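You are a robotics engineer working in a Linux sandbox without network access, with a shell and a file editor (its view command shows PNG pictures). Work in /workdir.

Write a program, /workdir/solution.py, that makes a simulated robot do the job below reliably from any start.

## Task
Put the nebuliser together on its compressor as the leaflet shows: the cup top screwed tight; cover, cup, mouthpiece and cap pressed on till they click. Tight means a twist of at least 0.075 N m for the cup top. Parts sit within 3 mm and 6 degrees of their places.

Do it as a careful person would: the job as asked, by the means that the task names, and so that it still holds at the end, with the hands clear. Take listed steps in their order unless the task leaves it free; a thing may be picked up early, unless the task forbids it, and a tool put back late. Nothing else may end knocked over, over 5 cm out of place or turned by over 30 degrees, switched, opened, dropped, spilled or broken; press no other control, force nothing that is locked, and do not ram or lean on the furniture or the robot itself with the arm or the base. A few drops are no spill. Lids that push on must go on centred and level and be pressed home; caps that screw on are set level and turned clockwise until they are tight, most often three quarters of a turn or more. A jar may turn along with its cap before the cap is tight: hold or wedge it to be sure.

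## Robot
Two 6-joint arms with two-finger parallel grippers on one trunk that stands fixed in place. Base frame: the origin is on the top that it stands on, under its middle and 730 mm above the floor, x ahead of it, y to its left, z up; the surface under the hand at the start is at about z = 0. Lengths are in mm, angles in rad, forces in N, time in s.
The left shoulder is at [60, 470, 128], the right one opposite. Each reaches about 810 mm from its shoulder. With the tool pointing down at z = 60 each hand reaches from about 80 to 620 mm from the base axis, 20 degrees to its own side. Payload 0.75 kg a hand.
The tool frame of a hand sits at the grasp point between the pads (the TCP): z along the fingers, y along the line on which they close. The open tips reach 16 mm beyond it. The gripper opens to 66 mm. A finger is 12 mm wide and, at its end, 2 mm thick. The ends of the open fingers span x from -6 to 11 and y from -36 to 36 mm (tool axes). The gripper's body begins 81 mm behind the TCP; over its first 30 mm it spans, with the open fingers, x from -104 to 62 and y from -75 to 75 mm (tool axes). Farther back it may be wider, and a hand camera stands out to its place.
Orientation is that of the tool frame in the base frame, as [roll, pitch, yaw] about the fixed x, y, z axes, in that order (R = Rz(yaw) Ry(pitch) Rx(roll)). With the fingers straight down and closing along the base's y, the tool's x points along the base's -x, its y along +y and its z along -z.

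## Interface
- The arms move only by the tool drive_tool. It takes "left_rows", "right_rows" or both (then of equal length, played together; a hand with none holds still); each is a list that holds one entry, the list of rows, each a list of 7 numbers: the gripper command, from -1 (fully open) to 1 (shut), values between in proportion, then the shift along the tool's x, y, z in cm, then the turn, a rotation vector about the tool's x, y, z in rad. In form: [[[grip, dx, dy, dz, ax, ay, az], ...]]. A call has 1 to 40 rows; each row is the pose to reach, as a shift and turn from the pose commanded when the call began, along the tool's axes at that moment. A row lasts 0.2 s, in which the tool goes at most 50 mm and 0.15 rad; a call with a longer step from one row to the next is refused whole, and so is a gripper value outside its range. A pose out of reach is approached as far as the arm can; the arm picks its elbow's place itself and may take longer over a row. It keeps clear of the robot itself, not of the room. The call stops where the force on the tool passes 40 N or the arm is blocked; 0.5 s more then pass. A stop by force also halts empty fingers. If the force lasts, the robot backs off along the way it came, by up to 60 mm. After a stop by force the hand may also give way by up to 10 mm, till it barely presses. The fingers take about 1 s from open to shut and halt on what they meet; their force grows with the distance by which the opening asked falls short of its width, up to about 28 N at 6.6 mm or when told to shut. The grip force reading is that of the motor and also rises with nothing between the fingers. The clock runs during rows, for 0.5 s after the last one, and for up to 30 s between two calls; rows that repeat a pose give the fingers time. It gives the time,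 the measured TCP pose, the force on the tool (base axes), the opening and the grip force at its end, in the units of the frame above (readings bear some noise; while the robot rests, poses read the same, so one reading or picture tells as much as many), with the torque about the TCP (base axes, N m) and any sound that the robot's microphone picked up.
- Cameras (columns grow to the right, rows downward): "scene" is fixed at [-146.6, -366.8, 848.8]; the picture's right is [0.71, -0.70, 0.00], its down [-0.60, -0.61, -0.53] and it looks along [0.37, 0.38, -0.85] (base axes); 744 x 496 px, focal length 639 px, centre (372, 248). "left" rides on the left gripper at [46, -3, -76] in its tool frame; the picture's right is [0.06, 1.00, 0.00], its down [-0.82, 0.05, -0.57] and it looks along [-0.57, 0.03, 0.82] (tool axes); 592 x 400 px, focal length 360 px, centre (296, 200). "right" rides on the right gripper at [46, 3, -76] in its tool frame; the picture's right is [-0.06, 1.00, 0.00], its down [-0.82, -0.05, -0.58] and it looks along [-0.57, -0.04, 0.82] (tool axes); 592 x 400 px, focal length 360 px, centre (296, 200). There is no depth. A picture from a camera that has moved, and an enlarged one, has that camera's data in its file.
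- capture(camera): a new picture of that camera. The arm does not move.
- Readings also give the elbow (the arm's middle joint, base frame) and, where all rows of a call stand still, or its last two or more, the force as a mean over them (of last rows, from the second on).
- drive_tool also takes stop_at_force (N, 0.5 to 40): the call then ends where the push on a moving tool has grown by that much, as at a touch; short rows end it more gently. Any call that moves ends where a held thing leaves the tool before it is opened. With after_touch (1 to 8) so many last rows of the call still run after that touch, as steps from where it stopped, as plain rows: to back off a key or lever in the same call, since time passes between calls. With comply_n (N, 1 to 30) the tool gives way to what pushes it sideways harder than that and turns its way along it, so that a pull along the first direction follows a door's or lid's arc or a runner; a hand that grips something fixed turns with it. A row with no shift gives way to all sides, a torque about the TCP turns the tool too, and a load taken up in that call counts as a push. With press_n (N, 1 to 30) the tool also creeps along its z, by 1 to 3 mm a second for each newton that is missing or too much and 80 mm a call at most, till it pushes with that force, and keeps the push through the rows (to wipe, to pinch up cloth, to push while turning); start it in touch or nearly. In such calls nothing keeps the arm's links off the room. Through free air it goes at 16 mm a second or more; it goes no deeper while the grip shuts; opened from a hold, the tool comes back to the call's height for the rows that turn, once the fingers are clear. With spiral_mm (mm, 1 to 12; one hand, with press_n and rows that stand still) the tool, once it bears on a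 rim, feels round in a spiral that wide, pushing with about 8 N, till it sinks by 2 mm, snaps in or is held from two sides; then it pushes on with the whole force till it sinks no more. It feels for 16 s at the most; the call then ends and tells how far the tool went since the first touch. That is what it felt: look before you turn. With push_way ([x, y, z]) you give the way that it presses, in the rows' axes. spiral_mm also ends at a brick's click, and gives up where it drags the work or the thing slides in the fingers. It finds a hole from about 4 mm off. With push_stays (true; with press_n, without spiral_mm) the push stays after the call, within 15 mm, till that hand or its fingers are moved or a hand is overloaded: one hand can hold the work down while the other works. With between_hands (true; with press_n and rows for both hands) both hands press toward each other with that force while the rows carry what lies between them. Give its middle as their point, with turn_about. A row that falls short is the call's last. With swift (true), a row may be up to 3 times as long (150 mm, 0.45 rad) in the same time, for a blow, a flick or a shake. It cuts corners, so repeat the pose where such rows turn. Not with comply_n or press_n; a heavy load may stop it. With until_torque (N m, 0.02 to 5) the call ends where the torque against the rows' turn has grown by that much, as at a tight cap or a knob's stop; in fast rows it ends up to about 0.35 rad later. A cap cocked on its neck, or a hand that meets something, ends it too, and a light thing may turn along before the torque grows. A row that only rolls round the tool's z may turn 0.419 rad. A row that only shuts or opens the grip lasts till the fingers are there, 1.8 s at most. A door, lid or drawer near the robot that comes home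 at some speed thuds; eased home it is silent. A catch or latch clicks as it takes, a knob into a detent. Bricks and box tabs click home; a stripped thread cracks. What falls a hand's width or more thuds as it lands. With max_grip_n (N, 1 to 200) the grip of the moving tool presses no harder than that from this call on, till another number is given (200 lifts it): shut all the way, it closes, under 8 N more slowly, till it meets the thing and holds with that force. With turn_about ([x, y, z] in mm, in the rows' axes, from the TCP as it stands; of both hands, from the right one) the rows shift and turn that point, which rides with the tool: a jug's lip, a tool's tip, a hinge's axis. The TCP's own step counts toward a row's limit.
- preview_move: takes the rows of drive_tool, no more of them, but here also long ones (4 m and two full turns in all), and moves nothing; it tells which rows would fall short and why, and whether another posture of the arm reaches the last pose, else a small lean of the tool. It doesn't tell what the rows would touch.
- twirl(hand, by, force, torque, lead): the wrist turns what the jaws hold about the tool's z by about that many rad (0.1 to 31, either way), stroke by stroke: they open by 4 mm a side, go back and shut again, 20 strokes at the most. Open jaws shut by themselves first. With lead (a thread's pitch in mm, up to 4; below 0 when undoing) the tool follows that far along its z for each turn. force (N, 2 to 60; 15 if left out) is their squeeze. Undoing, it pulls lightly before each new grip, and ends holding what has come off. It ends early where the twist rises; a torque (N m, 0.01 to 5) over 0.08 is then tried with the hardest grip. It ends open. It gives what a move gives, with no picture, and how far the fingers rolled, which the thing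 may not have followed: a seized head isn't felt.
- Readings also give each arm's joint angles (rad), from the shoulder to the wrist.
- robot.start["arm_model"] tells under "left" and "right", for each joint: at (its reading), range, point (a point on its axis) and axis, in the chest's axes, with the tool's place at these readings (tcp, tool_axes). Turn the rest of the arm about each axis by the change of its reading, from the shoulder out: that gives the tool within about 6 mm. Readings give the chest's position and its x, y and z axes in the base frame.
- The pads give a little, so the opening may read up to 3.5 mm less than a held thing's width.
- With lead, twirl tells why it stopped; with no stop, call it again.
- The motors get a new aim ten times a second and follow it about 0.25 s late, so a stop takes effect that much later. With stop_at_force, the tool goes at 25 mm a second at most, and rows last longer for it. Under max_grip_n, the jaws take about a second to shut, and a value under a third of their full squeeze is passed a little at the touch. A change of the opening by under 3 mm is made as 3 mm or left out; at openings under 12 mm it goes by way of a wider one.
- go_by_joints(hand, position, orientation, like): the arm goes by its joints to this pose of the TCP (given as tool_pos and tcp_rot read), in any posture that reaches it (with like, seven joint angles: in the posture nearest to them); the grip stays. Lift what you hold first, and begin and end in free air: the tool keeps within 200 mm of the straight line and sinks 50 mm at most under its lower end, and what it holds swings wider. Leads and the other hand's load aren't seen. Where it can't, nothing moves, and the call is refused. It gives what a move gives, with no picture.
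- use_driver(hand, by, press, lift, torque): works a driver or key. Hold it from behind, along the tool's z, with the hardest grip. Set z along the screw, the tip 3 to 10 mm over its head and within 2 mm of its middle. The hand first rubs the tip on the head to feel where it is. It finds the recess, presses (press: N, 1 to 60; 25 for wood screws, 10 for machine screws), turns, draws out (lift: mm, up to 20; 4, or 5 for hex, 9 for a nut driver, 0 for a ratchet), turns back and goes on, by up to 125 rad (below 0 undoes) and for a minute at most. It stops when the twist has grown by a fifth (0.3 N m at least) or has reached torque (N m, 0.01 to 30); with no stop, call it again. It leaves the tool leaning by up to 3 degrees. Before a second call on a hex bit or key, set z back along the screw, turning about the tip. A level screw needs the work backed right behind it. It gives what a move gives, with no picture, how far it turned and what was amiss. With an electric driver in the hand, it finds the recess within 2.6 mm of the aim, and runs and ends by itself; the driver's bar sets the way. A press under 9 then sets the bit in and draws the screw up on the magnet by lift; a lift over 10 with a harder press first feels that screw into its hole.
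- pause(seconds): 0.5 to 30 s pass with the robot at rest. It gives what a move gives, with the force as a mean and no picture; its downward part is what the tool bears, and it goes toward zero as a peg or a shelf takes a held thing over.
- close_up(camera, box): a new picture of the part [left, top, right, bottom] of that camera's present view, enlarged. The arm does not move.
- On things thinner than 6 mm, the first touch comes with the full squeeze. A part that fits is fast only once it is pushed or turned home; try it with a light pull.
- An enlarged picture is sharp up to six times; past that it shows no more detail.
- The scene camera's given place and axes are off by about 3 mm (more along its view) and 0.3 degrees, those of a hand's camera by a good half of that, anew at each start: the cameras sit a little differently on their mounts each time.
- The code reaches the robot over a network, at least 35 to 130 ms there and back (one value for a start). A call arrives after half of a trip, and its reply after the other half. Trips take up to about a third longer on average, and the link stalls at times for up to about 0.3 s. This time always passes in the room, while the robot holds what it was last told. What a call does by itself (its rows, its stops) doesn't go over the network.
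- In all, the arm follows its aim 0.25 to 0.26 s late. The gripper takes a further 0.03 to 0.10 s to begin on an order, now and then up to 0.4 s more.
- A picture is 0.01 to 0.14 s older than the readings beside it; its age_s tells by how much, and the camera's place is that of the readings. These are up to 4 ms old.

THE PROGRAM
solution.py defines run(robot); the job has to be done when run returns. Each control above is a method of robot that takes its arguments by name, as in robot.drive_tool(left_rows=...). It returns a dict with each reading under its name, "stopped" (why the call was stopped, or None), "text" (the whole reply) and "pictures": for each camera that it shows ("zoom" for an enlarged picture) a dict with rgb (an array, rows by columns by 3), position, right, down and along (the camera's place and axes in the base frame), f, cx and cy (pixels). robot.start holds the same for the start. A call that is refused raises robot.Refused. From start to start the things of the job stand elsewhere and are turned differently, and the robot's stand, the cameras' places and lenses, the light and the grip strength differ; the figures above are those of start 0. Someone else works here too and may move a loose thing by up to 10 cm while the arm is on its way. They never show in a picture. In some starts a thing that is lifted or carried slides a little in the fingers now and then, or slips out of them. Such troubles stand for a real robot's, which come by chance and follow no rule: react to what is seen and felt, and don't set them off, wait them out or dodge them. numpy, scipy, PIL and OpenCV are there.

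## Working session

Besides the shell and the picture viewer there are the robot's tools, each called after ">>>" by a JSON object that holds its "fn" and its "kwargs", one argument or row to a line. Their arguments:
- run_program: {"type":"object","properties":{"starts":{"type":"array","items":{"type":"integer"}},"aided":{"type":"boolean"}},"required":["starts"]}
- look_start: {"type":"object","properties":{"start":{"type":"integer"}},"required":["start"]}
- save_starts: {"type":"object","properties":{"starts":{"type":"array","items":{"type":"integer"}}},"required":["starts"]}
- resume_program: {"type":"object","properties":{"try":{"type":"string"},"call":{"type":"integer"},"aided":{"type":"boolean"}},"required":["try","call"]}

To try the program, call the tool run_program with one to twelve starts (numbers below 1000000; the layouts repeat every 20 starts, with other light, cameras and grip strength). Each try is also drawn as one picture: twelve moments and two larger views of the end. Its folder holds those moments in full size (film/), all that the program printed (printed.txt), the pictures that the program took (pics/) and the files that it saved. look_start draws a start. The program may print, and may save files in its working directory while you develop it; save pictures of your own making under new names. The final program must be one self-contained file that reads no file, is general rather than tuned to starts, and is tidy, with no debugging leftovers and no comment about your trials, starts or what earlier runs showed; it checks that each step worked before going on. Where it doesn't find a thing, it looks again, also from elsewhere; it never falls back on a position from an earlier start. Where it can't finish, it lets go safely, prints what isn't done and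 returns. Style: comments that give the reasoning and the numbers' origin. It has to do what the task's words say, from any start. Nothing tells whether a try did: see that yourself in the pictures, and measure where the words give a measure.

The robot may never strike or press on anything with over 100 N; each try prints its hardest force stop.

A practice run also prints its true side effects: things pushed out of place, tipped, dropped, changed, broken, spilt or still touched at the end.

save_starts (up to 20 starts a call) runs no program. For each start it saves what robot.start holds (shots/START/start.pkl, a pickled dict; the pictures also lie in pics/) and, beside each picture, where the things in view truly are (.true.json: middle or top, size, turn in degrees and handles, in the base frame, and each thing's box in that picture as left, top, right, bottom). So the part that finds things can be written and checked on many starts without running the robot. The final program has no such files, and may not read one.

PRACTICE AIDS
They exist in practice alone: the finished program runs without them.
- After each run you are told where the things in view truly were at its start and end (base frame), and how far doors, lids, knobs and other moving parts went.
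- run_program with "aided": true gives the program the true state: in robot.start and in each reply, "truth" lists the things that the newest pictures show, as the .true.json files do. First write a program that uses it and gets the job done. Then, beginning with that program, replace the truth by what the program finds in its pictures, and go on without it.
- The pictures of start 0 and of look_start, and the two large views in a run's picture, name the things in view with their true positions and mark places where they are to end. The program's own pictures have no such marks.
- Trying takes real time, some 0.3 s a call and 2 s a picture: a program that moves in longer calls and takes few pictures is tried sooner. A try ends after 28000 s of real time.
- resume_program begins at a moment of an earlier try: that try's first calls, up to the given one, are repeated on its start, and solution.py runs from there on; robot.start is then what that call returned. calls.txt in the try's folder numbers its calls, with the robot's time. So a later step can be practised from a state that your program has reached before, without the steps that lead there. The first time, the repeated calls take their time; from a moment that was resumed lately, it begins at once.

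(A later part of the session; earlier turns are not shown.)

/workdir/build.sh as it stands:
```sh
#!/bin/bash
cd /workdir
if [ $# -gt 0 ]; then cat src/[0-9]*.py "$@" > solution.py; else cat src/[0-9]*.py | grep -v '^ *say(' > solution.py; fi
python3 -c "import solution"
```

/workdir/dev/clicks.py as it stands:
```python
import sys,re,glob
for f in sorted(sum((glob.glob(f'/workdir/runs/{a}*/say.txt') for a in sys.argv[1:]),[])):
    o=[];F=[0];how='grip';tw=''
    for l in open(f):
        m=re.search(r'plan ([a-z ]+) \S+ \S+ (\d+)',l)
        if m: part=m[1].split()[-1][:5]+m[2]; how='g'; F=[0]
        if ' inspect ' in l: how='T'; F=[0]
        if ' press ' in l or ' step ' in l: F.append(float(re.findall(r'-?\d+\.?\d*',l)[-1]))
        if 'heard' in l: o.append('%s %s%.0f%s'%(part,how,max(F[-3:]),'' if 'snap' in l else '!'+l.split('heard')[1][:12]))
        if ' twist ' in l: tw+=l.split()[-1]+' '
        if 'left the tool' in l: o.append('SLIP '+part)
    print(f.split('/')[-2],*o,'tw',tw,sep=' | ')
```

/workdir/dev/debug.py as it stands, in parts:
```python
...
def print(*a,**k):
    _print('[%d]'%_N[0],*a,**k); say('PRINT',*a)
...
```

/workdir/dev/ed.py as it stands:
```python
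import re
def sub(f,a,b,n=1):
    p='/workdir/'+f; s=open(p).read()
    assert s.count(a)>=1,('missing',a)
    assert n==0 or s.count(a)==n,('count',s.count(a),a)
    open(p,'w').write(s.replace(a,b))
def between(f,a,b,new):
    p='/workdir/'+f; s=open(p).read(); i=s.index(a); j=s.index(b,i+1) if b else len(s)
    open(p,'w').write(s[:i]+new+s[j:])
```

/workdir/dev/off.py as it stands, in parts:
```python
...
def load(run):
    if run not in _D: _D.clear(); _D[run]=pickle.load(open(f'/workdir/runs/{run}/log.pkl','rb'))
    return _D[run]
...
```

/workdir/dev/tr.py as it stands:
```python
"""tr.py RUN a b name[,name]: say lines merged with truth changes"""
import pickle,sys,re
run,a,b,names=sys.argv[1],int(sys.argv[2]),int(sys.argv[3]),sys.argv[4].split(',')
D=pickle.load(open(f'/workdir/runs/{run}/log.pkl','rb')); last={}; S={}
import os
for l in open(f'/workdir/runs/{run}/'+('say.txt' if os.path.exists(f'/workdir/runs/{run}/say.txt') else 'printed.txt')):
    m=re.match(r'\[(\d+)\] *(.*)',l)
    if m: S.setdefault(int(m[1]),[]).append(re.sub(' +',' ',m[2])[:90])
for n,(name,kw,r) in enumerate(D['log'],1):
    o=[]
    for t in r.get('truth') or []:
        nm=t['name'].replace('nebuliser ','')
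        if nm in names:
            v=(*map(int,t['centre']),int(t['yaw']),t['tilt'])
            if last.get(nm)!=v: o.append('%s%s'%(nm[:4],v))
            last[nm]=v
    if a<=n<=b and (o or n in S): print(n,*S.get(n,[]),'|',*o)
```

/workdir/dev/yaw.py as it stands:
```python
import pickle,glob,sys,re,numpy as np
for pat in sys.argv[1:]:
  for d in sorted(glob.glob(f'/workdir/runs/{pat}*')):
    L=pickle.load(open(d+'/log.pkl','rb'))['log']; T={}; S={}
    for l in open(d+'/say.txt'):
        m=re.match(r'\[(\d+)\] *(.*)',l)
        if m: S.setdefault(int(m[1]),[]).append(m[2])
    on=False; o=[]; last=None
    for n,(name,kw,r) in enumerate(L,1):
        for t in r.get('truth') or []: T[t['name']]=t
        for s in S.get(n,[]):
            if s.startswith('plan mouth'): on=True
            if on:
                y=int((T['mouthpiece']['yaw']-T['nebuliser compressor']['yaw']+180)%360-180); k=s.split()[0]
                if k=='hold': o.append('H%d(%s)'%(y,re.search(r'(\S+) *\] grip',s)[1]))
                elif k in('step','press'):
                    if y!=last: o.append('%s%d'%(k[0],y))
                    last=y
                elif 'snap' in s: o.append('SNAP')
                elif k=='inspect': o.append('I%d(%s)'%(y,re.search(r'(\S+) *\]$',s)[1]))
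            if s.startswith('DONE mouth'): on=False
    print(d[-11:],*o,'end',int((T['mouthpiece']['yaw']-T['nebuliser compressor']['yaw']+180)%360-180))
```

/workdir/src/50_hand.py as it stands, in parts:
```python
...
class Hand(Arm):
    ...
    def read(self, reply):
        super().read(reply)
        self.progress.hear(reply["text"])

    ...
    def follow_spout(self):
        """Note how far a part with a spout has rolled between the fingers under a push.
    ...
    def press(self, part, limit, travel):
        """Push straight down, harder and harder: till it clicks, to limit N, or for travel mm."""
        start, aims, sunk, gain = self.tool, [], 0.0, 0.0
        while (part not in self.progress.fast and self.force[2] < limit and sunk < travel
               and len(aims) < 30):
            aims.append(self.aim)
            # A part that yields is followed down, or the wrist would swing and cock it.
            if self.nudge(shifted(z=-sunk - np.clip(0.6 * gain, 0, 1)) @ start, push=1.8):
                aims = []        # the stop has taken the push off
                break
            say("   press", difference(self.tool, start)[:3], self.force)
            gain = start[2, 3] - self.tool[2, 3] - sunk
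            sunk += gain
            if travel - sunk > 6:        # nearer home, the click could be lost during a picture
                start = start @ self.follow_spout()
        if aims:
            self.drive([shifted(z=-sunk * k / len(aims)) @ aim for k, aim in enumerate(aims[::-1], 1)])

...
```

```bash
cd /workdir; python3 dev/clicks.py 028; for d in runs/028_*; do echo -n "$(basename $d | cut -c10-): "; awk '/ wind /{printf "%d ", $4*100} / stroke /{printf "| "} /!!.*torque/{printf "*"}' $d/say.txt | sed 's/.*| \(.*|\)/\1/' ; grep ' stroke ' $d/say.txt | tail -1 | sed 's/  */ /g' | cut -d' ' -f3- ; done; python3 dev/yaw.py 028 | cut -c1-200
```

```text
028_start46 | cover16 g9 | cup12 g19 | mouth12 T20 | cap12 T20 | tw | 
028_start54 | cover16 g16 | cup12 T18 | mouth24 g21 | cap20 T15 | tw | 
028_start56 | cover12 g10 | cup20 T22 | mouth12 g24 | cap12 T20 | tw | 
028_start61 | cover28 g13 | cup24 g16 | mouth12 g21 | cap12 g17 | tw | 
028_start62 | cover12 T21 | cup28 T22 | mouth12 g16 | cap12 g15 | tw | 
028_start64 | cover12 T20 | cup20 g17 | mouth12 g20 | cap12 g16 | tw | 
028_start65 | cover12 g15 | cup12 T16 | mouth12 g21 | cap12 g16 | tw | 
028_start66 | cover16 g13 | cup12 T17 | mouth12 g16 | cap12 g14 | tw | 
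028_start67 | cover12 g12 | cup36 T19 | mouth12 g19 | cap12 g15 | tw | 
028_start68 | cover12 T20 | cup12 g15 | mouth12 T26 | cap12 g12 | tw | 
028_start69 | cover12 g14 | cup28 T16 | mouth12 g21 | cap12 g19 | tw | 
028_start70 | cover16 T22 | cup36 T21 | mouth12 g20 | cap12 g17 | tw | 
46: *0 20 28 28 28 33 27 24 | 3.14 0.09 47.2 [-0.53 2.5 5.31] [-0.1 -0.1 -0.09] [-0.1 -2.3 -2.3]
54: 7 4 4 4 4 1 2 8 *-13 18 16 21 20 3 *-1 20 31 24 19 34 25 26 25 | 5.24 0.0 46.9 [ 3.29 -3.77 8.67] [-0.5 1.61 -0.45] [-2.2 2.8 -0.4]
56: 1 7 3 5 5 0 7 7 *-4 22 24 22 33 32 24 | 5.24 0.0 46.8 [-4.36 -5.2 3.83] [-4.53 0.34 -3.03] [-5.6 -8.7 -0.3]
61: 3 0 1 0 0 -1 1 5 *-8 16 20 28 34 18 22 22 28 28 | 5.24 0.0 47.0 [ 2.36 -1.24 6.02] [ 1.2 0.3 -2.49] [1.4 2.4 1. ]
62: 2 2 2 2 5 4 7 8 *-2 23 22 34 24 23 31 | 5.24 0.0 46.9 [-2.38 -2.02 4.41] [ 0.3 -0.01 -2.49] [0.9 0.1 1.2]
64: 7 -2 9 3 0 2 1 8 *4 26 27 24 26 25 20 32 | 5.24 0.0 46.9 [ 0.49 -2.25 6.27] [ 1. 0.4 -1.7] [-0.1 -2.6 0.5]
65: 4 2 5 5 4 -1 4 4 14 19 17 15 14 16 17 20 17 18 20 19 16 17 17 19 18 17 20 24 21 16 30 27 25 23 27 | 5.24 0.0 47.1 [-1.84 -0.14 9.25] [ 0.99 -2.15 -0.89] [ -2.8 -16. -6.3]
66: *2 23 21 22 35 22 24 23 | 3.14 0.09 46.9 [-1. 2.71 5.06] [-0.22 -0.01 -0.11] [ 0.4 3. -0.9]
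67: 4 -1 7 4 6 8 8 9 *-3 18 27 23 35 32 23 27 | 5.24 0.0 46.8 [-2.02 -1.95 4.49] [ 0.8 0.04 -2.26] [-7.6 -9.6 -4.3]
68: 8 4 7 2 4 2 -3 5 *-4 22 33 24 25 24 22 | 5.24 0.0 46.8 [ 1.3 -2.89 6.55] [ 0.41 0.19 -2.31] [3.3 6.9 3.8]
69: 0 3 7 0 -1 3 5 11 *-1 20 31 26 22 31 24 25 | 5.24 0.0 46.9 [-1.17 -3.77 5.52] [-0.9 0.2 -2.01] [1.2 0.1 0.7]
70: 2 4 3 6 4 4 2 9 *-5 28 24 27 23 19 28 31 | 5.24 0.0 46.8 [-3.27 -5.38 4.16] [-3.39 0.92 -2.72] [7.3 7.2 4.9]
028_start46 H1(0.78) s0 s1 s0 s1 s0 s1 p0 p1 I1(0.63) SNAP I1(0.59) end 1
028_start54 H-2(0.05) s-2 p0 p-1 p0 p-1 p0 SNAP p-1 I-1(-1.33) end -1
028_start56 H0(-0.36) s0 s1 s0 p1 p0 SNAP p1 I1(0.39) end 1
028_start61 H0(0.01) s0 s1 s0 s1 s0 SNAP I0(-0.2) end 0
028_start62 H0(0.07) s0 SNAP I0(-0.28) end 0
028_start64 H1(1.06) s0 p-1 p0 SNAP I-1(-0.66) end -1
028_start65 H169(3.96) s165 s164 s165 s164 s165 s164 s165 H3(3.86) s-1 SNAP I0(0.26) end 0
028_start66 H5(4.56) s0 s1 p0 p1 p2 p0 SNAP I3(3.68) end 4
028_start67 H0(0.66) s0 s-1 s0 s-1 s0 SNAP I0(0.63) end 0
028_start68 H1(0.76) s0 s1 I1(1.35) SNAP I1(1.35) end 1
028_start69 H0(-0.07) s0 SNAP I0(0.01) end 0
028_start70 H-1(-0.98) s0 s-1 p0 p-1 SNAP I-2(-1.62) end -2
```

```bash
cd /workdir && grep -B3 "PRINT With" runs/028_start6[58]/say.txt | cut -c1-140
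```

```text
runs/028_start65/say.txt-[376] at grasp 0.84 [0.17 0.57 0.23]
runs/028_start65/say.txt-[378] gap 20.9
runs/028_start65/say.txt-[385] track 0.72 0.95 0.5 2.28 85
runs/028_start65/say.txt:[385] PRINT With the mouthpiece: the compressor is no longer where it was
--
runs/028_start68/say.txt-[209] at grasp 0.96 [-0.5   0.27  1.37]
runs/028_start68/say.txt-[215] gap 10.6
runs/028_start68/say.txt-[220] track 0.55 0.85 0.75 1.11 182
runs/028_start68/say.txt:[220] PRINT With the baffle: the compressor is no longer where it was
--
runs/028_start68/say.txt-[534] at grasp 0.98 [ 0.13 -0.29 -0.07]
runs/028_start68/say.txt-[536] gap 26.9
runs/028_start68/say.txt-[541] track 0.61 0.78 0.35 1.3 376
runs/028_start68/say.txt:[541] PRINT With the valve cap: the compressor is no longer where it was
```

```bash
cd /workdir && n=$(grep "plan mouthpiece" runs/028_start66/say.txt | head -1 | sed 's/\[\([0-9]*\)\].*/\1/'); python3 dev/tr.py 028_start66 $((n+25)) $((n+80)) mouthpiece,compressor | cut -c1-170 | head -60
```

```text
404 step [-0.37 -0.29 16.64] 0.47 [ 2.2 12. 3.6] | mout(139, -47, 198, 170, 1)
405 step [-0.18 0.17 14.05] 0.53 [ 1.8 12.9 3.7] | mout(138, -47, 195, 170, 1)
406 step [-0.05 -0.34 13.07] 0.74 [ 2.7 11.7 5.7] |
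407 step [-0.07 -0.81 12.88] 0.89 [2. 9.8 6.5] | mout(138, -46, 195, 170, 1)
408 step [-0.03 -1.09 12.38] 1.06 [1.6 9.9 8.6] | mout(138, -46, 194, 171, 1)
409 step [-0.1 -2.57 11.96] 0.73 [-2.1 -9.4 -0.7] lowered 11.96 | mout(138, -45, 193, 171, 1)
410 press [-0. 0.4 -0.21] [-2.2 -9.7 1. ] | mout(138, -45, 192, 171, 2)
411 roll 0.95 0.63 |
412 press [ 0.1 0.8 -0.92] [-0.9 -4.5 5.4] | mout(138, -45, 191, 171, 2)
413 roll 0.95 0.03 |
414 press [ 0. 0.7 -3.04] [-0.4 2.3 7.8] | mout(138, -45, 189, 171, 3)
415 roll 0.96 0.04 |
416 press [ 0.1 0.5 -5.07] [1.3 0.6 4.9] | mout(138, -45, 187, 170, 3)
417 roll 0.95 0.15 |
418 press [-0.28 -3.99 -7.15] [ 3. 14.4 10.9] | mout(138, -47, 187, 171, 3)
419 roll 0.52 0.3 |
420 press [-0.69 -3.31 -7.52] [ 2.2 4.9 15. ] | mout(137, -47, 187, 171, 3)
421 roll 0.93 1.54 |
422 press [-0.71 0.07 -8.54] [ -0.9 -11.7 11.7] | mout(137, -45, 184, 172, 2)
423 roll 0.96 1.06 |
424 press [-0.6 0.16 -8.65] [-1. -8.7 15.6] | mout(138, -45, 184, 172, 2)
425 roll 0.94 0.21 |
426 press [-0.31 0.16 -9.17] [ -0.8 -13.1 12.4] | mout(138, -45, 183, 170, 2)
427 roll 0.93 0.07 |
428 press [ 0.31 0.27 -9.86] [ -1.8 -12.1 15.5] |
429 roll 0.94 0.02 | mout(138, -45, 182, 170, 2)
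430 press [ -0.2 0.26 -10.77] [ -1.1 -11.4 16.2] |
431 !! drive_tool ['heard: snap'] press [ -0. 0.37 -11.79] [-0.8 -6.4 19.7] | mout(138, -45, 181, 170, 2)
432 end [ 0.25 -1.79 -0. ] True | mout(137, -45, 181, 173, 1)
433 | comp(174, -74, 50, 170, 1) mout(137, -43, 182, 174, 1)
434 | comp(174, -74, 49, 170, 0) mout(137, -46, 181, 173, 0)
438 track 0.81 0.8 0.99 0.39 556 |
439 inspect mouthpiece 0.91 [ 0. -0.31 -0.18] [0.14 0.09 3.68] DONE mouthpiece plan valve cap 50.86 79.18 12.0 |
442 spot valve cap [ 228.9 -263.57 2.8 ] 0.76 0.97 |
447 at grasp 0.99 [-0.24 -0.13 0.38] |
449 gap 26.9 |
454 track 0.81 0.85 0.67 0.25 341 |
456 hold 0.97 [ 0.5 0.05 -0.11 0.13 0.14 -0.01] grip point [ 2.94 -0.18 14.46] 26.9 |
458 step [ 0.56 -0.62 18.52] 0.22 [0.7 0. 4.9] |
459 step [ 0.65 0.01 15.29] 0.09 [0.5 2.8 5.1] |
```

```bash
cd /workdir && cat > /tmp/e.py <<'EOF'
exec(open('/workdir/dev/ed.py').read())
sub('src/50_hand.py','''                start = start @ self.follow_spout()
        if aims:
''','''                roll = self.follow_spout()
                start, aims = start @ roll, [aim @ roll for aim in aims]
        if aims:                 # ease off the way the push was built up
''')
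EOF
python3 /tmp/e.py; python3 - <<'EOF'
# largest compressor tilt / displacement during the runs, and largest tilt of loose parts
import pickle,glob,numpy as np
for d in sorted(glob.glob('/workdir/runs/02[68]_*')):
    L=pickle.load(open(d+'/log.pkl','rb'))['log']; o=[]
    for n,(name,kw,r) in enumerate(L,1):
        for t in r.get('truth') or []:
            if 'compressor' in t['name'] and t['tilt']>=1: o.append((n,t['tilt']))
    print(d[-11:],o[:14])
EOF
```

```text
026_start28 []
026_start46 []
026_start52 []
026_start53 []
026_start54 [(328, 2), (329, 5), (330, 4)]
026_start55 []
026_start56 []
026_start57 [(315, 2), (316, 1), (317, 1), (318, 1)]
026_start58 []
026_start59 []
026_start60 []
026_start63 []
028_start46 []
028_start54 []
028_start56 []
028_start61 []
028_start62 []
028_start64 []
028_start65 [(290, 1), (296, 1), (315, 1), (317, 1), (318, 1), (319, 1)]
028_start66 [(433, 1)]
028_start67 []
028_start68 [(177, 1)]
028_start69 []
028_start70 []
```

```bash
cd /workdir && ./build.sh dev/debug.py
```

```text
(no output)
```

>>> {"fn": "run_program", "kwargs": {
  "starts": [71,72,73,74,75,76,77,78,79,80,83,85],
  "aided": true
}}

```text
start 71: the program ran to its end; ended at 603 s after 442 calls; force stops 0; side effects: none; picture: runs/029_start71/film.png
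truly, at the start (base frame, mm): nebuliser compressor middle [155.0, -9.0, 49.0], turned -88.0 degrees; air filter middle [79.0, 159.0, 15.0], turned -92.0 degrees; baffle middle [182.0, 242.0, 29.0], turned -92.0 degrees; filter cover middle [86.0, 243.0, 18.0], turned -92.0 degrees; nebuliser cup middle [177.0, 162.0, 32.0], turned -92.0 degrees; cup top middle [162.0, -215.0, 27.0], turned -99.0 degrees; mouthpiece middle [110.0, -292.0, 29.0], turned -99.0 degrees; valve cap middle [60.0, -191.0, 12.0], turned -94.0 degrees; nebuliser leaflet middle [386.0, -23.0, 133.0], turned -96.0 degrees; filter tray middle [132.0, 199.0, 7.0], turned -92.0 degrees; mouthpiece tray middle [108.0, -247.0, 7.0], turned -99.0 degrees
truly, at the end (base frame, mm): nebuliser compressor middle [155.0, -10.0, 49.0], turned -89.0 degrees; baffle middle [156.0, -50.0, 134.0], turned -110.0 degrees; filter cover middle [159.0, 35.0, 94.0], turned -85.0 degrees; nebuliser cup middle [156.0, -50.0, 112.0], turned -101.0 degrees; cup top middle [156.0, -50.0, 151.0], turned 90.0 degrees; mouthpiece middle [134.0, -50.0, 181.0], turned -89.0 degrees; valve cap middle [156.0, -50.0, 204.0], turned -112.0 degrees; mouthpiece tray middle [108.0, -247.0, 7.0], turned -99.0 degrees; filter tray middle [132.0, 200.0, 7.0], turned -92.0 degrees; nebuliser leaflet middle [386.0, -23.0, 133.0], turned -96.0 degrees
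[442] The nebuliser is put together.
[442] cpu 62 wall 729

start 72: the program ran to its end; ended at 631 s after 456 calls; force stops 0; side effects: none; picture: runs/029_start72/film.png
truly, at the start (base frame, mm): nebuliser compressor middle [206.0, 2.0, 49.0], turned -109.0 degrees; air filter middle [140.0, 194.0, 15.0], turned -90.0 degrees; baffle middle [240.0, 280.0, 29.0], turned -90.0 degrees; filter cover middle [144.0, 278.0, 18.0], turned -90.0 degrees; nebuliser cup middle [238.0, 200.0, 32.0], turned -90.0 degrees; cup top middle [242.0, -189.0, 27.0], turned -81.0 degrees; mouthpiece middle [216.0, -279.0, 29.0], turned -81.0 degrees; valve cap middle [137.0, -198.0, 12.0], turned -76.0 degrees; nebuliser leaflet middle [465.0, 14.0, 133.0], turned -95.0 degrees; filter tray middle [192.0, 236.0, 7.0], turned -90.0 degrees; mouthpiece tray middle [201.0, -237.0, 7.0], turned -81.0 degrees
truly, at the end (base frame, mm): nebuliser compressor middle [206.0, 1.0, 49.0], turned -108.0 degrees; baffle middle [193.0, -37.0, 134.0], turned -118.0 degrees; filter cover middle [224.0, 43.0, 94.0], turned -90.0 degrees; nebuliser cup middle [193.0, -37.0, 112.0], turned -108.0 degrees; cup top middle [193.0, -37.0, 151.0], turned 115.0 degrees; mouthpiece middle [172.0, -30.0, 181.0], turned -108.0 degrees; valve cap middle [193.0, -37.0, 204.0], turned -78.0 degrees; mouthpiece tray middle [201.0, -237.0, 7.0], turned -81.0 degrees; filter tray middle [192.0, 236.0, 7.0], turned -90.0 degrees; nebuliser leaflet middle [465.0, 14.0, 133.0], turned -95.0 degrees
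[456] The nebuliser is put together.
[456] cpu 60 wall 729

start 73: the program ran to its end; ended at 646 s after 465 calls; force stops 0; side effects: none; picture: runs/029_start73/film.png
truly, at the start (base frame, mm): nebuliser compressor middle [161.0, -63.0, 49.0], turned -66.0 degrees; air filter middle [187.0, 175.0, 15.0], turned -97.0 degrees; baffle middle [297.0, 247.0, 29.0], turned -97.0 degrees; filter cover middle [202.0, 258.0, 18.0], turned -97.0 degrees; nebuliser cup middle [285.0, 168.0, 32.0], turned -97.0 degrees; cup top middle [295.0, -262.0, 27.0], turned -77.0 degrees; mouthpiece middle [276.0, -353.0, 29.0], turned -77.0 degrees; valve cap middle [192.0, -278.0, 12.0], turned -72.0 degrees; nebuliser leaflet middle [517.0, -111.0, 133.0], turned -94.0 degrees; filter tray middle [244.0, 210.0, 7.0], turned -97.0 degrees; mouthpiece tray middle [257.0, -312.0, 7.0], turned -77.0 degrees
truly, at the end (base frame, mm): nebuliser compressor middle [160.0, -62.0, 49.0], turned -66.0 degrees; baffle middle [177.0, -99.0, 134.0], turned -133.0 degrees; filter cover middle [147.0, -19.0, 94.0], turned -123.0 degrees; nebuliser cup middle [176.0, -99.0, 112.0], turned -123.0 degrees; cup top middle [176.0, -99.0, 151.0], turned 164.0 degrees; mouthpiece middle [157.0, -108.0, 181.0], turned -65.0 degrees; valve cap middle [176.0, -99.0, 204.0], turned -55.0 degrees; mouthpiece tray middle [258.0, -311.0, 7.0], turned -77.0 degrees; filter tray middle [245.0, 210.0, 7.0], turned -97.0 degrees; nebuliser leaflet middle [517.0, -111.0, 133.0], turned -94.0 degrees
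[465] The nebuliser is put together.
[465] cpu 76 wall 784

start 74: the program ran to its end; ended at 835 s after 571 calls; force stops 0; side effects: none; picture: runs/029_start74/film.png
truly, at the start (base frame, mm): nebuliser compressor middle [304.0, -12.0, 49.0], turned 114.0 degrees; air filter middle [238.0, 166.0, 15.0], turned -88.0 degrees; baffle middle [336.0, 255.0, 29.0], turned -88.0 degrees; filter cover middle [240.0, 250.0, 18.0], turned -88.0 degrees; nebuliser cup middle [336.0, 175.0, 32.0], turned -88.0 degrees; cup top middle [346.0, -227.0, 27.0], turned -87.0 degrees; mouthpiece middle [310.0, -313.0, 29.0], turned -87.0 degrees; valve cap middle [241.0, -223.0, 12.0], turned -83.0 degrees; filter tray middle [289.0, 209.0, 7.0], turned -88.0 degrees; nebuliser leaflet middle [542.0, 20.0, 133.0], turned -95.0 degrees; mouthpiece tray middle [300.0, -269.0, 7.0], turned -87.0 degrees
truly, at the end (base frame, mm): nebuliser compressor middle [226.0, -5.0, 49.0], turned 117.0 degrees; air filter middle [208.0, -64.0, 91.0], turned -54.0 degrees; baffle middle [208.0, 30.0, 134.0], turned -129.0 degrees; filter cover middle [241.0, -47.0, 94.0], turned -109.0 degrees; nebuliser cup middle [208.0, 31.0, 112.0], turned -115.0 degrees; cup top middle [208.0, 31.0, 151.0], turned 153.0 degrees; mouthpiece middle [227.0, 41.0, 181.0], turned 117.0 degrees; valve cap middle [208.0, 31.0, 204.0], turned -63.0 degrees; filter tray middle [300.0, 202.0, 7.0], turned -90.0 degrees; mouthpiece tray middle [300.0, -269.0, 7.0], turned -87.0 degrees; nebuliser leaflet middle [542.0, 20.0, 133.0], turned -95.0 degrees
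[22] With the air filter: the views of the compressor do not agree
[571] The nebuliser is put together.
[571] cpu 88 wall 947

start 75: the program ran to its end; ended at 643 s after 491 calls; force stops 0; side effects: none; picture: runs/029_start75/film.png
truly, at the start (base frame, mm): nebuliser compressor middle [257.0, -16.0, 49.0], turned -143.0 degrees; air filter middle [252.0, 188.0, 15.0], turned -90.0 degrees; baffle middle [353.0, 274.0, 29.0], turned -90.0 degrees; filter cover middle [257.0, 272.0, 18.0], turned -90.0 degrees; nebuliser cup middle [350.0, 194.0, 32.0], turned -90.0 degrees; cup top middle [355.0, -234.0, 27.0], turned -78.0 degrees; mouthpiece middle [333.0, -325.0, 29.0], turned -78.0 degrees; valve cap middle [251.0, -248.0, 12.0], turned -74.0 degrees; filter tray middle [304.0, 230.0, 7.0], turned -90.0 degrees; nebuliser leaflet middle [559.0, -114.0, 133.0], turned -91.0 degrees; mouthpiece tray middle [316.0, -283.0, 7.0], turned -78.0 degrees
truly, at the end (base frame, mm): nebuliser compressor middle [257.0, -16.0, 49.0], turned -143.0 degrees; baffle middle [225.0, -41.0, 134.0], turned -138.0 degrees; filter cover middle [295.0, 7.0, 94.0], turned -109.0 degrees; nebuliser cup middle [225.0, -40.0, 112.0], turned -119.0 degrees; cup top middle [225.0, -40.0, 151.0], turned 162.0 degrees; mouthpiece middle [212.0, -23.0, 182.0], turned -143.0 degrees; valve cap middle [225.0, -41.0, 204.0], turned -55.0 degrees; mouthpiece tray middle [314.0, -284.0, 7.0], turned -78.0 degrees; filter tray middle [304.0, 230.0, 7.0], turned -90.0 degrees; nebuliser leaflet middle [559.0, -114.0, 133.0], turned -91.0 degrees
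[491] The nebuliser is put together.
[491] cpu 52 wall 754

start 76: the program ran to its end; ended at 621 s after 459 calls; force stops 0; side effects: none; picture: runs/029_start76/film.png
truly, at the start (base frame, mm): nebuliser compressor middle [306.0, -23.0, 49.0], turned -54.0 degrees; air filter middle [238.0, 171.0, 15.0], turned -96.0 degrees; baffle middle [346.0, 246.0, 29.0], turned -96.0 degrees; filter cover middle [250.0, 254.0, 18.0], turned -96.0 degrees; nebuliser cup middle [336.0, 167.0, 32.0], turned -96.0 degrees; cup top middle [345.0, -219.0, 27.0], turned -89.0 degrees; mouthpiece middle [307.0, -304.0, 29.0], turned -89.0 degrees; valve cap middle [241.0, -213.0, 12.0], turned -85.0 degrees; filter tray middle [294.0, 207.0, 7.0], turned -96.0 degrees; nebuliser leaflet middle [550.0, -70.0, 133.0], turned -98.0 degrees; mouthpiece tray middle [298.0, -260.0, 7.0], turned -89.0 degrees
truly, at the end (base frame, mm): nebuliser compressor middle [306.0, -26.0, 49.0], turned -56.0 degrees; baffle middle [329.0, -59.0, 134.0], turned -112.0 degrees; filter cover middle [285.0, 14.0, 94.0], turned -111.0 degrees; nebuliser cup middle [329.0, -59.0, 112.0], turned -111.0 degrees; cup top middle [329.0, -59.0, 151.0], turned 104.0 degrees; mouthpiece middle [311.0, -72.0, 181.0], turned -56.0 degrees; valve cap middle [328.0, -60.0, 204.0], turned -83.0 degrees; mouthpiece tray middle [298.0, -260.0, 7.0], turned -89.0 degrees; filter tray middle [293.0, 208.0, 7.0], turned -96.0 degrees; nebuliser leaflet middle [550.0, -70.0, 133.0], turned -98.0 degrees
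[459] The nebuliser is put together.
[459] cpu 57 wall 733

start 77: the program ran to its end; ended at 813 s after 579 calls; force stops 0; side effects: none; picture: runs/029_start77/film.png
truly, at the start (base frame, mm): nebuliser compressor middle [217.0, -52.0, 49.0], turned 18.0 degrees; air filter middle [219.0, 138.0, 15.0], turned -76.0 degrees; baffle middle [295.0, 246.0, 29.0], turned -76.0 degrees; filter cover middle [202.0, 220.0, 18.0], turned -76.0 degrees; nebuliser cup middle [313.0, 168.0, 32.0], turned -76.0 degrees; cup top middle [336.0, -284.0, 27.0], turned -88.0 degrees; mouthpiece middle [299.0, -370.0, 29.0], turned -88.0 degrees; valve cap middle [231.0, -280.0, 12.0], turned -84.0 degrees; nebuliser leaflet middle [522.0, 0.0, 133.0], turned -90.0 degrees; filter tray middle [259.0, 191.0, 7.0], turned -76.0 degrees; mouthpiece tray middle [289.0, -326.0, 7.0], turned -88.0 degrees
truly, at the end (base frame, mm): nebuliser compressor middle [221.0, -56.0, 49.0], turned 13.0 degrees; baffle middle [260.0, -47.0, 134.0], turned -107.0 degrees; filter cover middle [176.0, -62.0, 94.0], turned -98.0 degrees; nebuliser cup middle [260.0, -47.0, 112.0], turned -88.0 degrees; cup top middle [260.0, -47.0, 151.0], turned 150.0 degrees; mouthpiece middle [265.0, -68.0, 181.0], turned 12.0 degrees; valve cap middle [260.0, -47.0, 204.0], turned -69.0 degrees; mouthpiece tray middle [290.0, -325.0, 7.0], turned -88.0 degrees; filter tray middle [258.0, 192.0, 7.0], turned -76.0 degrees
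[470] With the valve cap: the compressor is no longer where it was
[579] The nebuliser is put together.
[579] cpu 97 wall 935

start 78: the program ran to its end; ended at 691 s after 481 calls; force stops 0; side effects: none; picture: runs/029_start78/film.png
truly, at the start (base frame, mm): nebuliser compressor middle [313.0, -75.0, 49.0], turned -99.0 degrees; air filter middle [313.0, 175.0, 15.0], turned -95.0 degrees; baffle middle [420.0, 252.0, 29.0], turned -95.0 degrees; filter cover middle [324.0, 258.0, 18.0], turned -95.0 degrees; nebuliser cup middle [411.0, 173.0, 32.0], turned -95.0 degrees; cup top middle [371.0, -255.0, 27.0], turned -94.0 degrees; mouthpiece middle [325.0, -336.0, 29.0], turned -94.0 degrees; valve cap middle [268.0, -239.0, 12.0], turned -90.0 degrees; mouthpiece tray middle [320.0, -291.0, 7.0], turned -94.0 degrees; filter tray middle [368.0, 212.0, 7.0], turned -95.0 degrees; nebuliser leaflet middle [609.0, -12.0, 133.0], turned -87.0 degrees
truly, at the end (base frame, mm): nebuliser compressor middle [313.0, -75.0, 49.0], turned -99.0 degrees; baffle middle [307.0, -115.0, 134.0], turned -102.0 degrees; filter cover middle [325.0, -31.0, 94.0], turned -118.0 degrees; nebuliser cup middle [307.0, -115.0, 112.0], turned -103.0 degrees; cup top middle [307.0, -115.0, 151.0], turned 106.0 degrees; mouthpiece middle [285.0, -111.0, 181.0], turned -99.0 degrees; valve cap middle [307.0, -115.0, 204.0], turned -82.0 degrees; mouthpiece tray middle [321.0, -291.0, 7.0], turned -94.0 degrees; filter tray middle [367.0, 212.0, 7.0], turned -95.0 degrees
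[481] The nebuliser is put together.
[481] cpu 61 wall 790

start 79: the program ran to its end; ended at 686 s after 496 calls; force stops 0; side effects: none; picture: runs/029_start79/film.png
truly, at the start (base frame, mm): nebuliser compressor middle [265.0, -99.0, 49.0], turned 1.0 degrees; air filter middle [289.0, 110.0, 15.0], turned -86.0 degrees; baffle middle [383.0, 202.0, 29.0], turned -86.0 degrees; filter cover middle [288.0, 195.0, 18.0], turned -86.0 degrees; nebuliser cup middle [386.0, 122.0, 32.0], turned -86.0 degrees; cup top middle [348.0, -243.0, 27.0], turned -91.0 degrees; mouthpiece middle [306.0, -326.0, 29.0], turned -91.0 degrees; valve cap middle [244.0, -232.0, 12.0], turned -87.0 degrees; filter tray middle [338.0, 156.0, 7.0], turned -86.0 degrees; nebuliser leaflet middle [560.0, -38.0, 133.0], turned -90.0 degrees; mouthpiece tray middle [299.0, -282.0, 7.0], turned -91.0 degrees
truly, at the end (base frame, mm): nebuliser compressor middle [265.0, -99.0, 49.0], turned 1.0 degrees; baffle middle [305.0, -99.0, 134.0], turned -97.0 degrees; filter cover middle [220.0, -95.0, 94.0], turned -106.0 degrees; nebuliser cup middle [305.0, -99.0, 112.0], turned -107.0 degrees; cup top middle [305.0, -99.0, 151.0], turned 136.0 degrees; mouthpiece middle [305.0, -121.0, 181.0], turned 1.0 degrees; valve cap middle [304.0, -100.0, 205.0], turned -82.0 degrees; mouthpiece tray middle [299.0, -282.0, 7.0], turned -91.0 degrees; filter tray middle [337.0, 156.0, 7.0], turned -86.0 degrees
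[496] The nebuliser is put together.
[496] cpu 59 wall 772

start 80: the program ran to its end; ended at 692 s after 493 calls; force stops 0; side effects: none; picture: runs/029_start80/film.png
truly, at the start (base frame, mm): nebuliser compressor middle [207.0, -10.0, 49.0], turned -5.0 degrees; air filter middle [243.0, 144.0, 15.0], turned -87.0 degrees; baffle middle [338.0, 235.0, 29.0], turned -87.0 degrees; filter cover middle [242.0, 228.0, 18.0], turned -87.0 degrees; nebuliser cup middle [340.0, 155.0, 32.0], turned -87.0 degrees; cup top middle [297.0, -217.0, 27.0], turned -110.0 degrees; mouthpiece middle [231.0, -282.0, 29.0], turned -110.0 degrees; valve cap middle [201.0, -174.0, 12.0], turned -105.0 degrees; nebuliser leaflet middle [518.0, -62.0, 133.0], turned -89.0 degrees; filter tray middle [292.0, 188.0, 7.0], turned -87.0 degrees; mouthpiece tray middle [238.0, -238.0, 7.0], turned -110.0 degrees
truly, at the end (base frame, mm): nebuliser compressor middle [209.0, -14.0, 49.0], turned -8.0 degrees; baffle middle [249.0, -20.0, 134.0], turned -106.0 degrees; filter cover middle [165.0, -2.0, 94.0], turned -115.0 degrees; nebuliser cup middle [249.0, -19.0, 112.0], turned -100.0 degrees; cup top middle [249.0, -19.0, 151.0], turned 58.0 degrees; mouthpiece middle [246.0, -41.0, 181.0], turned -8.0 degrees; valve cap middle [249.0, -19.0, 204.0], turned -102.0 degrees; mouthpiece tray middle [238.0, -238.0, 7.0], turned -110.0 degrees; filter tray middle [292.0, 188.0, 7.0], turned -87.0 degrees; nebuliser leaflet middle [518.0, -62.0, 133.0], turned -89.0 degrees
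[493] The nebuliser is put together.
[493] cpu 67 wall 808

start 83: the program ran to its end; ended at 665 s after 491 calls; force stops 0; side effects: none; picture: runs/029_start83/film.png
truly, at the start (base frame, mm): nebuliser compressor middle [161.0, -5.0, 49.0], turned -119.0 degrees; air filter middle [136.0, 178.0, 15.0], turned -90.0 degrees; baffle middle [236.0, 264.0, 29.0], turned -90.0 degrees; filter cover middle [140.0, 262.0, 18.0], turned -90.0 degrees; nebuliser cup middle [234.0, 184.0, 32.0], turned -90.0 degrees; cup top middle [222.0, -182.0, 27.0], turned -90.0 degrees; mouthpiece middle [182.0, -267.0, 29.0], turned -90.0 degrees; valve cap middle [117.0, -174.0, 12.0], turned -85.0 degrees; nebuliser leaflet middle [437.0, 61.0, 133.0], turned -97.0 degrees; filter tray middle [188.0, 220.0, 7.0], turned -90.0 degrees; mouthpiece tray middle [174.0, -223.0, 7.0], turned -90.0 degrees
truly, at the end (base frame, mm): nebuliser compressor middle [160.0, -5.0, 49.0], turned -119.0 degrees; baffle middle [141.0, -41.0, 134.0], turned -121.0 degrees; filter cover middle [186.0, 32.0, 94.0], turned -93.0 degrees; nebuliser cup middle [141.0, -40.0, 112.0], turned -113.0 degrees; cup top middle [141.0, -40.0, 151.0], turned 109.0 degrees; mouthpiece middle [122.0, -30.0, 182.0], turned -119.0 degrees; valve cap middle [141.0, -41.0, 204.0], turned -86.0 degrees; filter tray middle [188.0, 220.0, 7.0], turned -90.0 degrees; mouthpiece tray middle [173.0, -222.0, 7.0], turned -90.0 degrees; nebuliser leaflet middle [437.0, 61.0, 133.0], turned -97.0 degrees
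[491] The nebuliser is put together.
[491] cpu 66 wall 795

start 85: the program ran to its end; ended at 744 s after 515 calls; force stops 0; side effects: none; picture: runs/029_start85/film.png
truly, at the start (base frame, mm): nebuliser compressor middle [182.0, -8.0, 49.0], turned 91.0 degrees; air filter middle [149.0, 166.0, 15.0], turned -96.0 degrees; baffle middle [257.0, 242.0, 29.0], turned -96.0 degrees; filter cover middle [161.0, 249.0, 18.0], turned -96.0 degrees; nebuliser cup middle [247.0, 162.0, 32.0], turned -96.0 degrees; cup top middle [204.0, -216.0, 27.0], turned -106.0 degrees; mouthpiece middle [142.0, -285.0, 29.0], turned -106.0 degrees; valve cap middle [106.0, -178.0, 12.0], turned -102.0 degrees; nebuliser leaflet middle [472.0, 6.0, 133.0], turned -93.0 degrees; filter tray middle [204.0, 203.0, 7.0], turned -96.0 degrees; mouthpiece tray middle [147.0, -241.0, 7.0], turned -106.0 degrees
truly, at the end (base frame, mm): nebuliser compressor middle [183.0, -9.0, 49.0], turned 89.0 degrees; baffle middle [184.0, 30.0, 134.0], turned -123.0 degrees; filter cover middle [178.0, -54.0, 94.0], turned -109.0 degrees; nebuliser cup middle [184.0, 31.0, 112.0], turned -114.0 degrees; cup top middle [184.0, 31.0, 151.0], turned 90.0 degrees; mouthpiece middle [205.0, 29.0, 182.0], turned 89.0 degrees; valve cap middle [183.0, 29.0, 204.0], turned -117.0 degrees; mouthpiece tray middle [147.0, -240.0, 7.0], turned -106.0 degrees; filter tray middle [204.0, 203.0, 7.0], turned -96.0 degrees; nebuliser leaflet middle [472.0, 6.0, 133.0], turned -93.0 degrees
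[350] With the mouthpiece: the compressor is no longer where it was
[515] The nebuliser is put together.
[515] cpu 72 wall 844
```

```bash
cd /workdir && python3 dev/tr.py 029_start74 1 135 "compressor,air filter,filter tray,filter cover" | cut -c1-190
```

```text
1 | comp(304, -12, 49, 114, 0) air (238, 166, 15, -88, 0) filt(240, 250, 18, -88, 0) filt(289, 209, 7, -88, 0)
12 cal 0.88 [0.36 0.41] |
14 cal 0.82 [0.69 0.38 0.68] |
16 cal 0.86 [0.77 0.57 1.05 1.05] |
17 | comp(227, -5, 49, 116, 0)
18 cal 0.65 [ 1.62 1.8 2.15 2.55 1070.32] |
20 cal None [ 1.62 1.8 2.15 2.55 1070.32] |
22 cal None [ 1.62 1.8 2.15 2.55 1070.32] errors [-33.29 -0.98 -0.17 0.41 -2.24 -3.05 0.43 0.96 0.12] [ 0.15 0.07 -0.22] [532.51 204 PRINT With the air filter: the views of the compressor do
27 !! drive_tool ["left hand out of reach, approached as far as the arm can: row 3 (row 3: th |
38 cal 0.87 [0.25 0.2 ] |
40 cal 0.85 [0.43 0.47 0.57] |
42 cal 0.82 [1. 0.29 0.65 1.87] |
44 cal 0.86 [1.16 0.28 0.82 1.59 0.99] |
46 cal 0.82 [1.21 0.48 0.95 1.57 0.98 0.68] |
48 cal 0.89 [1.06 0.7 1.01 1.59 1.07 0.83 0.96] errors [-0. 0.01 -0.12 -0.06 -2.14 -2.97 -0.04 0.26 -0.13] [ 0.15 -0.02 -0.16] [234.1 -5.2 |
50 spot air filter [245.93 165.5 3.86] -0.34 0.84 spot filter cover [247. 249.15 3.77] 0.18 0.75 spot cup [343.87 173.55 1.24] -0.42 0.72 spot baffle [342.99 254.44 3.52] 0.35 0.84 plan air 
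53 spot air filter [245.28 164.2 3.76] 0.33 0.79 |
57 | air (237, 168, 15, -93, 0)
62 at grasp 0.98 [-1.33 2.66 -0.25] |
66 gap 17.4 | air (237, 169, 15, -93, 0)
67 | air (274, 138, 40, -89, 7)
68 | air (325, 119, 129, -85, 12)
69 | air (293, -68, 121, -103, 5)
70 | air (270, -43, 96, -104, 3)
71 track 0.77 0.76 0.73 0.08 208 |
72 | air (248, -41, 114, -104, 0)
73 hold 0.93 [-0.03 0.41 0.03 -0.09 -0.17 0.01] grip point [ 3.06 0.15 15.64] 17.4 |
74 | air (241, -49, 116, -104, 0)
75 step [-0.98 2.06 24.41] 0.56 [-3.8 8.8 1.5] |
76 step [-0.45 1.57 21.52] 0.23 [-4.8 12.2 -0.9] | air (241, -48, 113, -104, 0)
77 step [ 0.13 0.76 19.05] 0.94 [-5.3 16. -3.2] | air (242, -48, 110, -104, 1)
78 step [ 1.73 -1.83 14.31] 0.38 [ 8.3 -22.2 1.4] | air (243, -45, 105, -104, 0)
79 step [ 0.35 -1.24 13.45] 0.14 [ 7.5 -19.6 2.9] | air (244, -46, 105, -104, 0)
80 step [-0.28 0.35 9.97] 0.22 [ 8.6 -21.9 1.8] | air (242, -47, 101, -104, 0)
81 step [-0.29 0.44 9.29] 0.33 [ 8.4 -20.4 1.4] | air (242, -47, 100, -104, 0)
82 step [-0.58 0.45 8.8 ] 0.45 [ 7.1 -19. 1.6] | air (242, -48, 100, -104, 0)
83 step [0.43 0.31 4.59] 0.33 [ 6.7 -16.3 0.3] | air (242, -47, 96, -104, 0)
84 step [0.06 0.36 4.7 ] 0.45 [ 6. -17.8 1.8] |
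85 step [-0.63 0.22 4.92] 0.56 [ 5.1 -11.5 2.5] | air (242, -48, 96, -104, 0)
86 step [-0.25 0.38 0.73] 0.62 [ 7.7 -18.4 0.7] | air (242, -47, 92, -104, 1)
87 step [-0.58 0.28 -0.16] 0.74 [ 6.4 -17.9 2.1] | air (242, -48, 91, -104, 1)
88 step [-0.58 0.28 -0.16] 0.74 [ 5.8 -13.5 2.6] |
89 step [-0.7 0.25 -0.21] 1.14 [ 5.6 -15.2 5.9] |
90 step [-0.63 0.29 -0.04] 0.1 [-6.3 20.5 3.2] lowered -0.04 end [-0.63 0.29 -0.04] True | air (243, -48, 91, -104, 1)
92 | air (243, -48, 91, -104, 0)
100 cal 0.78 [0.58 0.58] |
102 cal 0.78 [0.84 0.56 0.43] |
104 cal 0.7 [0.74 0.52 0.64 0.58] |
106 cal 0.72 [0.81 0.54 0.61 0.75 1.15] |
108 cal 0.8 [0.81 0.47 0.53 0.69 1.06 0.88] |
110 cal 0.75 [1.08 0.6 0.6 1.11 0.74 1.09 3.92] errors [-0.03 0.15 -0.44 1.37 0. -1.12 0.03 0.06 0.09] [ 0.74 0.08 -0.36] [224.35 -2.47 0. |
112 track 0.72 0.72 0.18 0.11 436 |
113 inspect air filter 0.85 [-0.22 0.13 -0.16] [-0.13 -0.28 -0.09] DONE air filter |
114 plan filter cover -49.74 -69.86 12.0 |
117 spot filter cover [247.04 248.41 3.48] -0.17 0.93 |
121 | filt(240, 250, 18, -89, 0)
125 at grasp 0.9 [-0.01 0.18 -0.11] |
127 gap 32.5 | filt(240, 251, 18, -89, 0)
128 | filt(276, 222, 50, -86, 6)
129 | filt(324, 209, 143, -81, 13)
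130 | filt(293, -68, 128, -109, 5)
131 | air (242, -47, 91, -100, 0) filt(270, -42, 105, -110, 3)
132 track 0.74 0.76 0.73 0.1 193 | filt(269, -42, 105, -110, 3)
133 | air (241, -47, 94, -86, 12) filt(264, -38, 113, -108, 0)
134 hold 0.96 [ 0.48 0.16 0.26 -0.44 -0.01 0.03] grip point [ 2.13 0.12 14.75] 32.5 | filt(264, -37, 114, -108, 0)
135 | air (241, -48, 95, -86, 16) filt(263, -37, 116, -108, 1)
```

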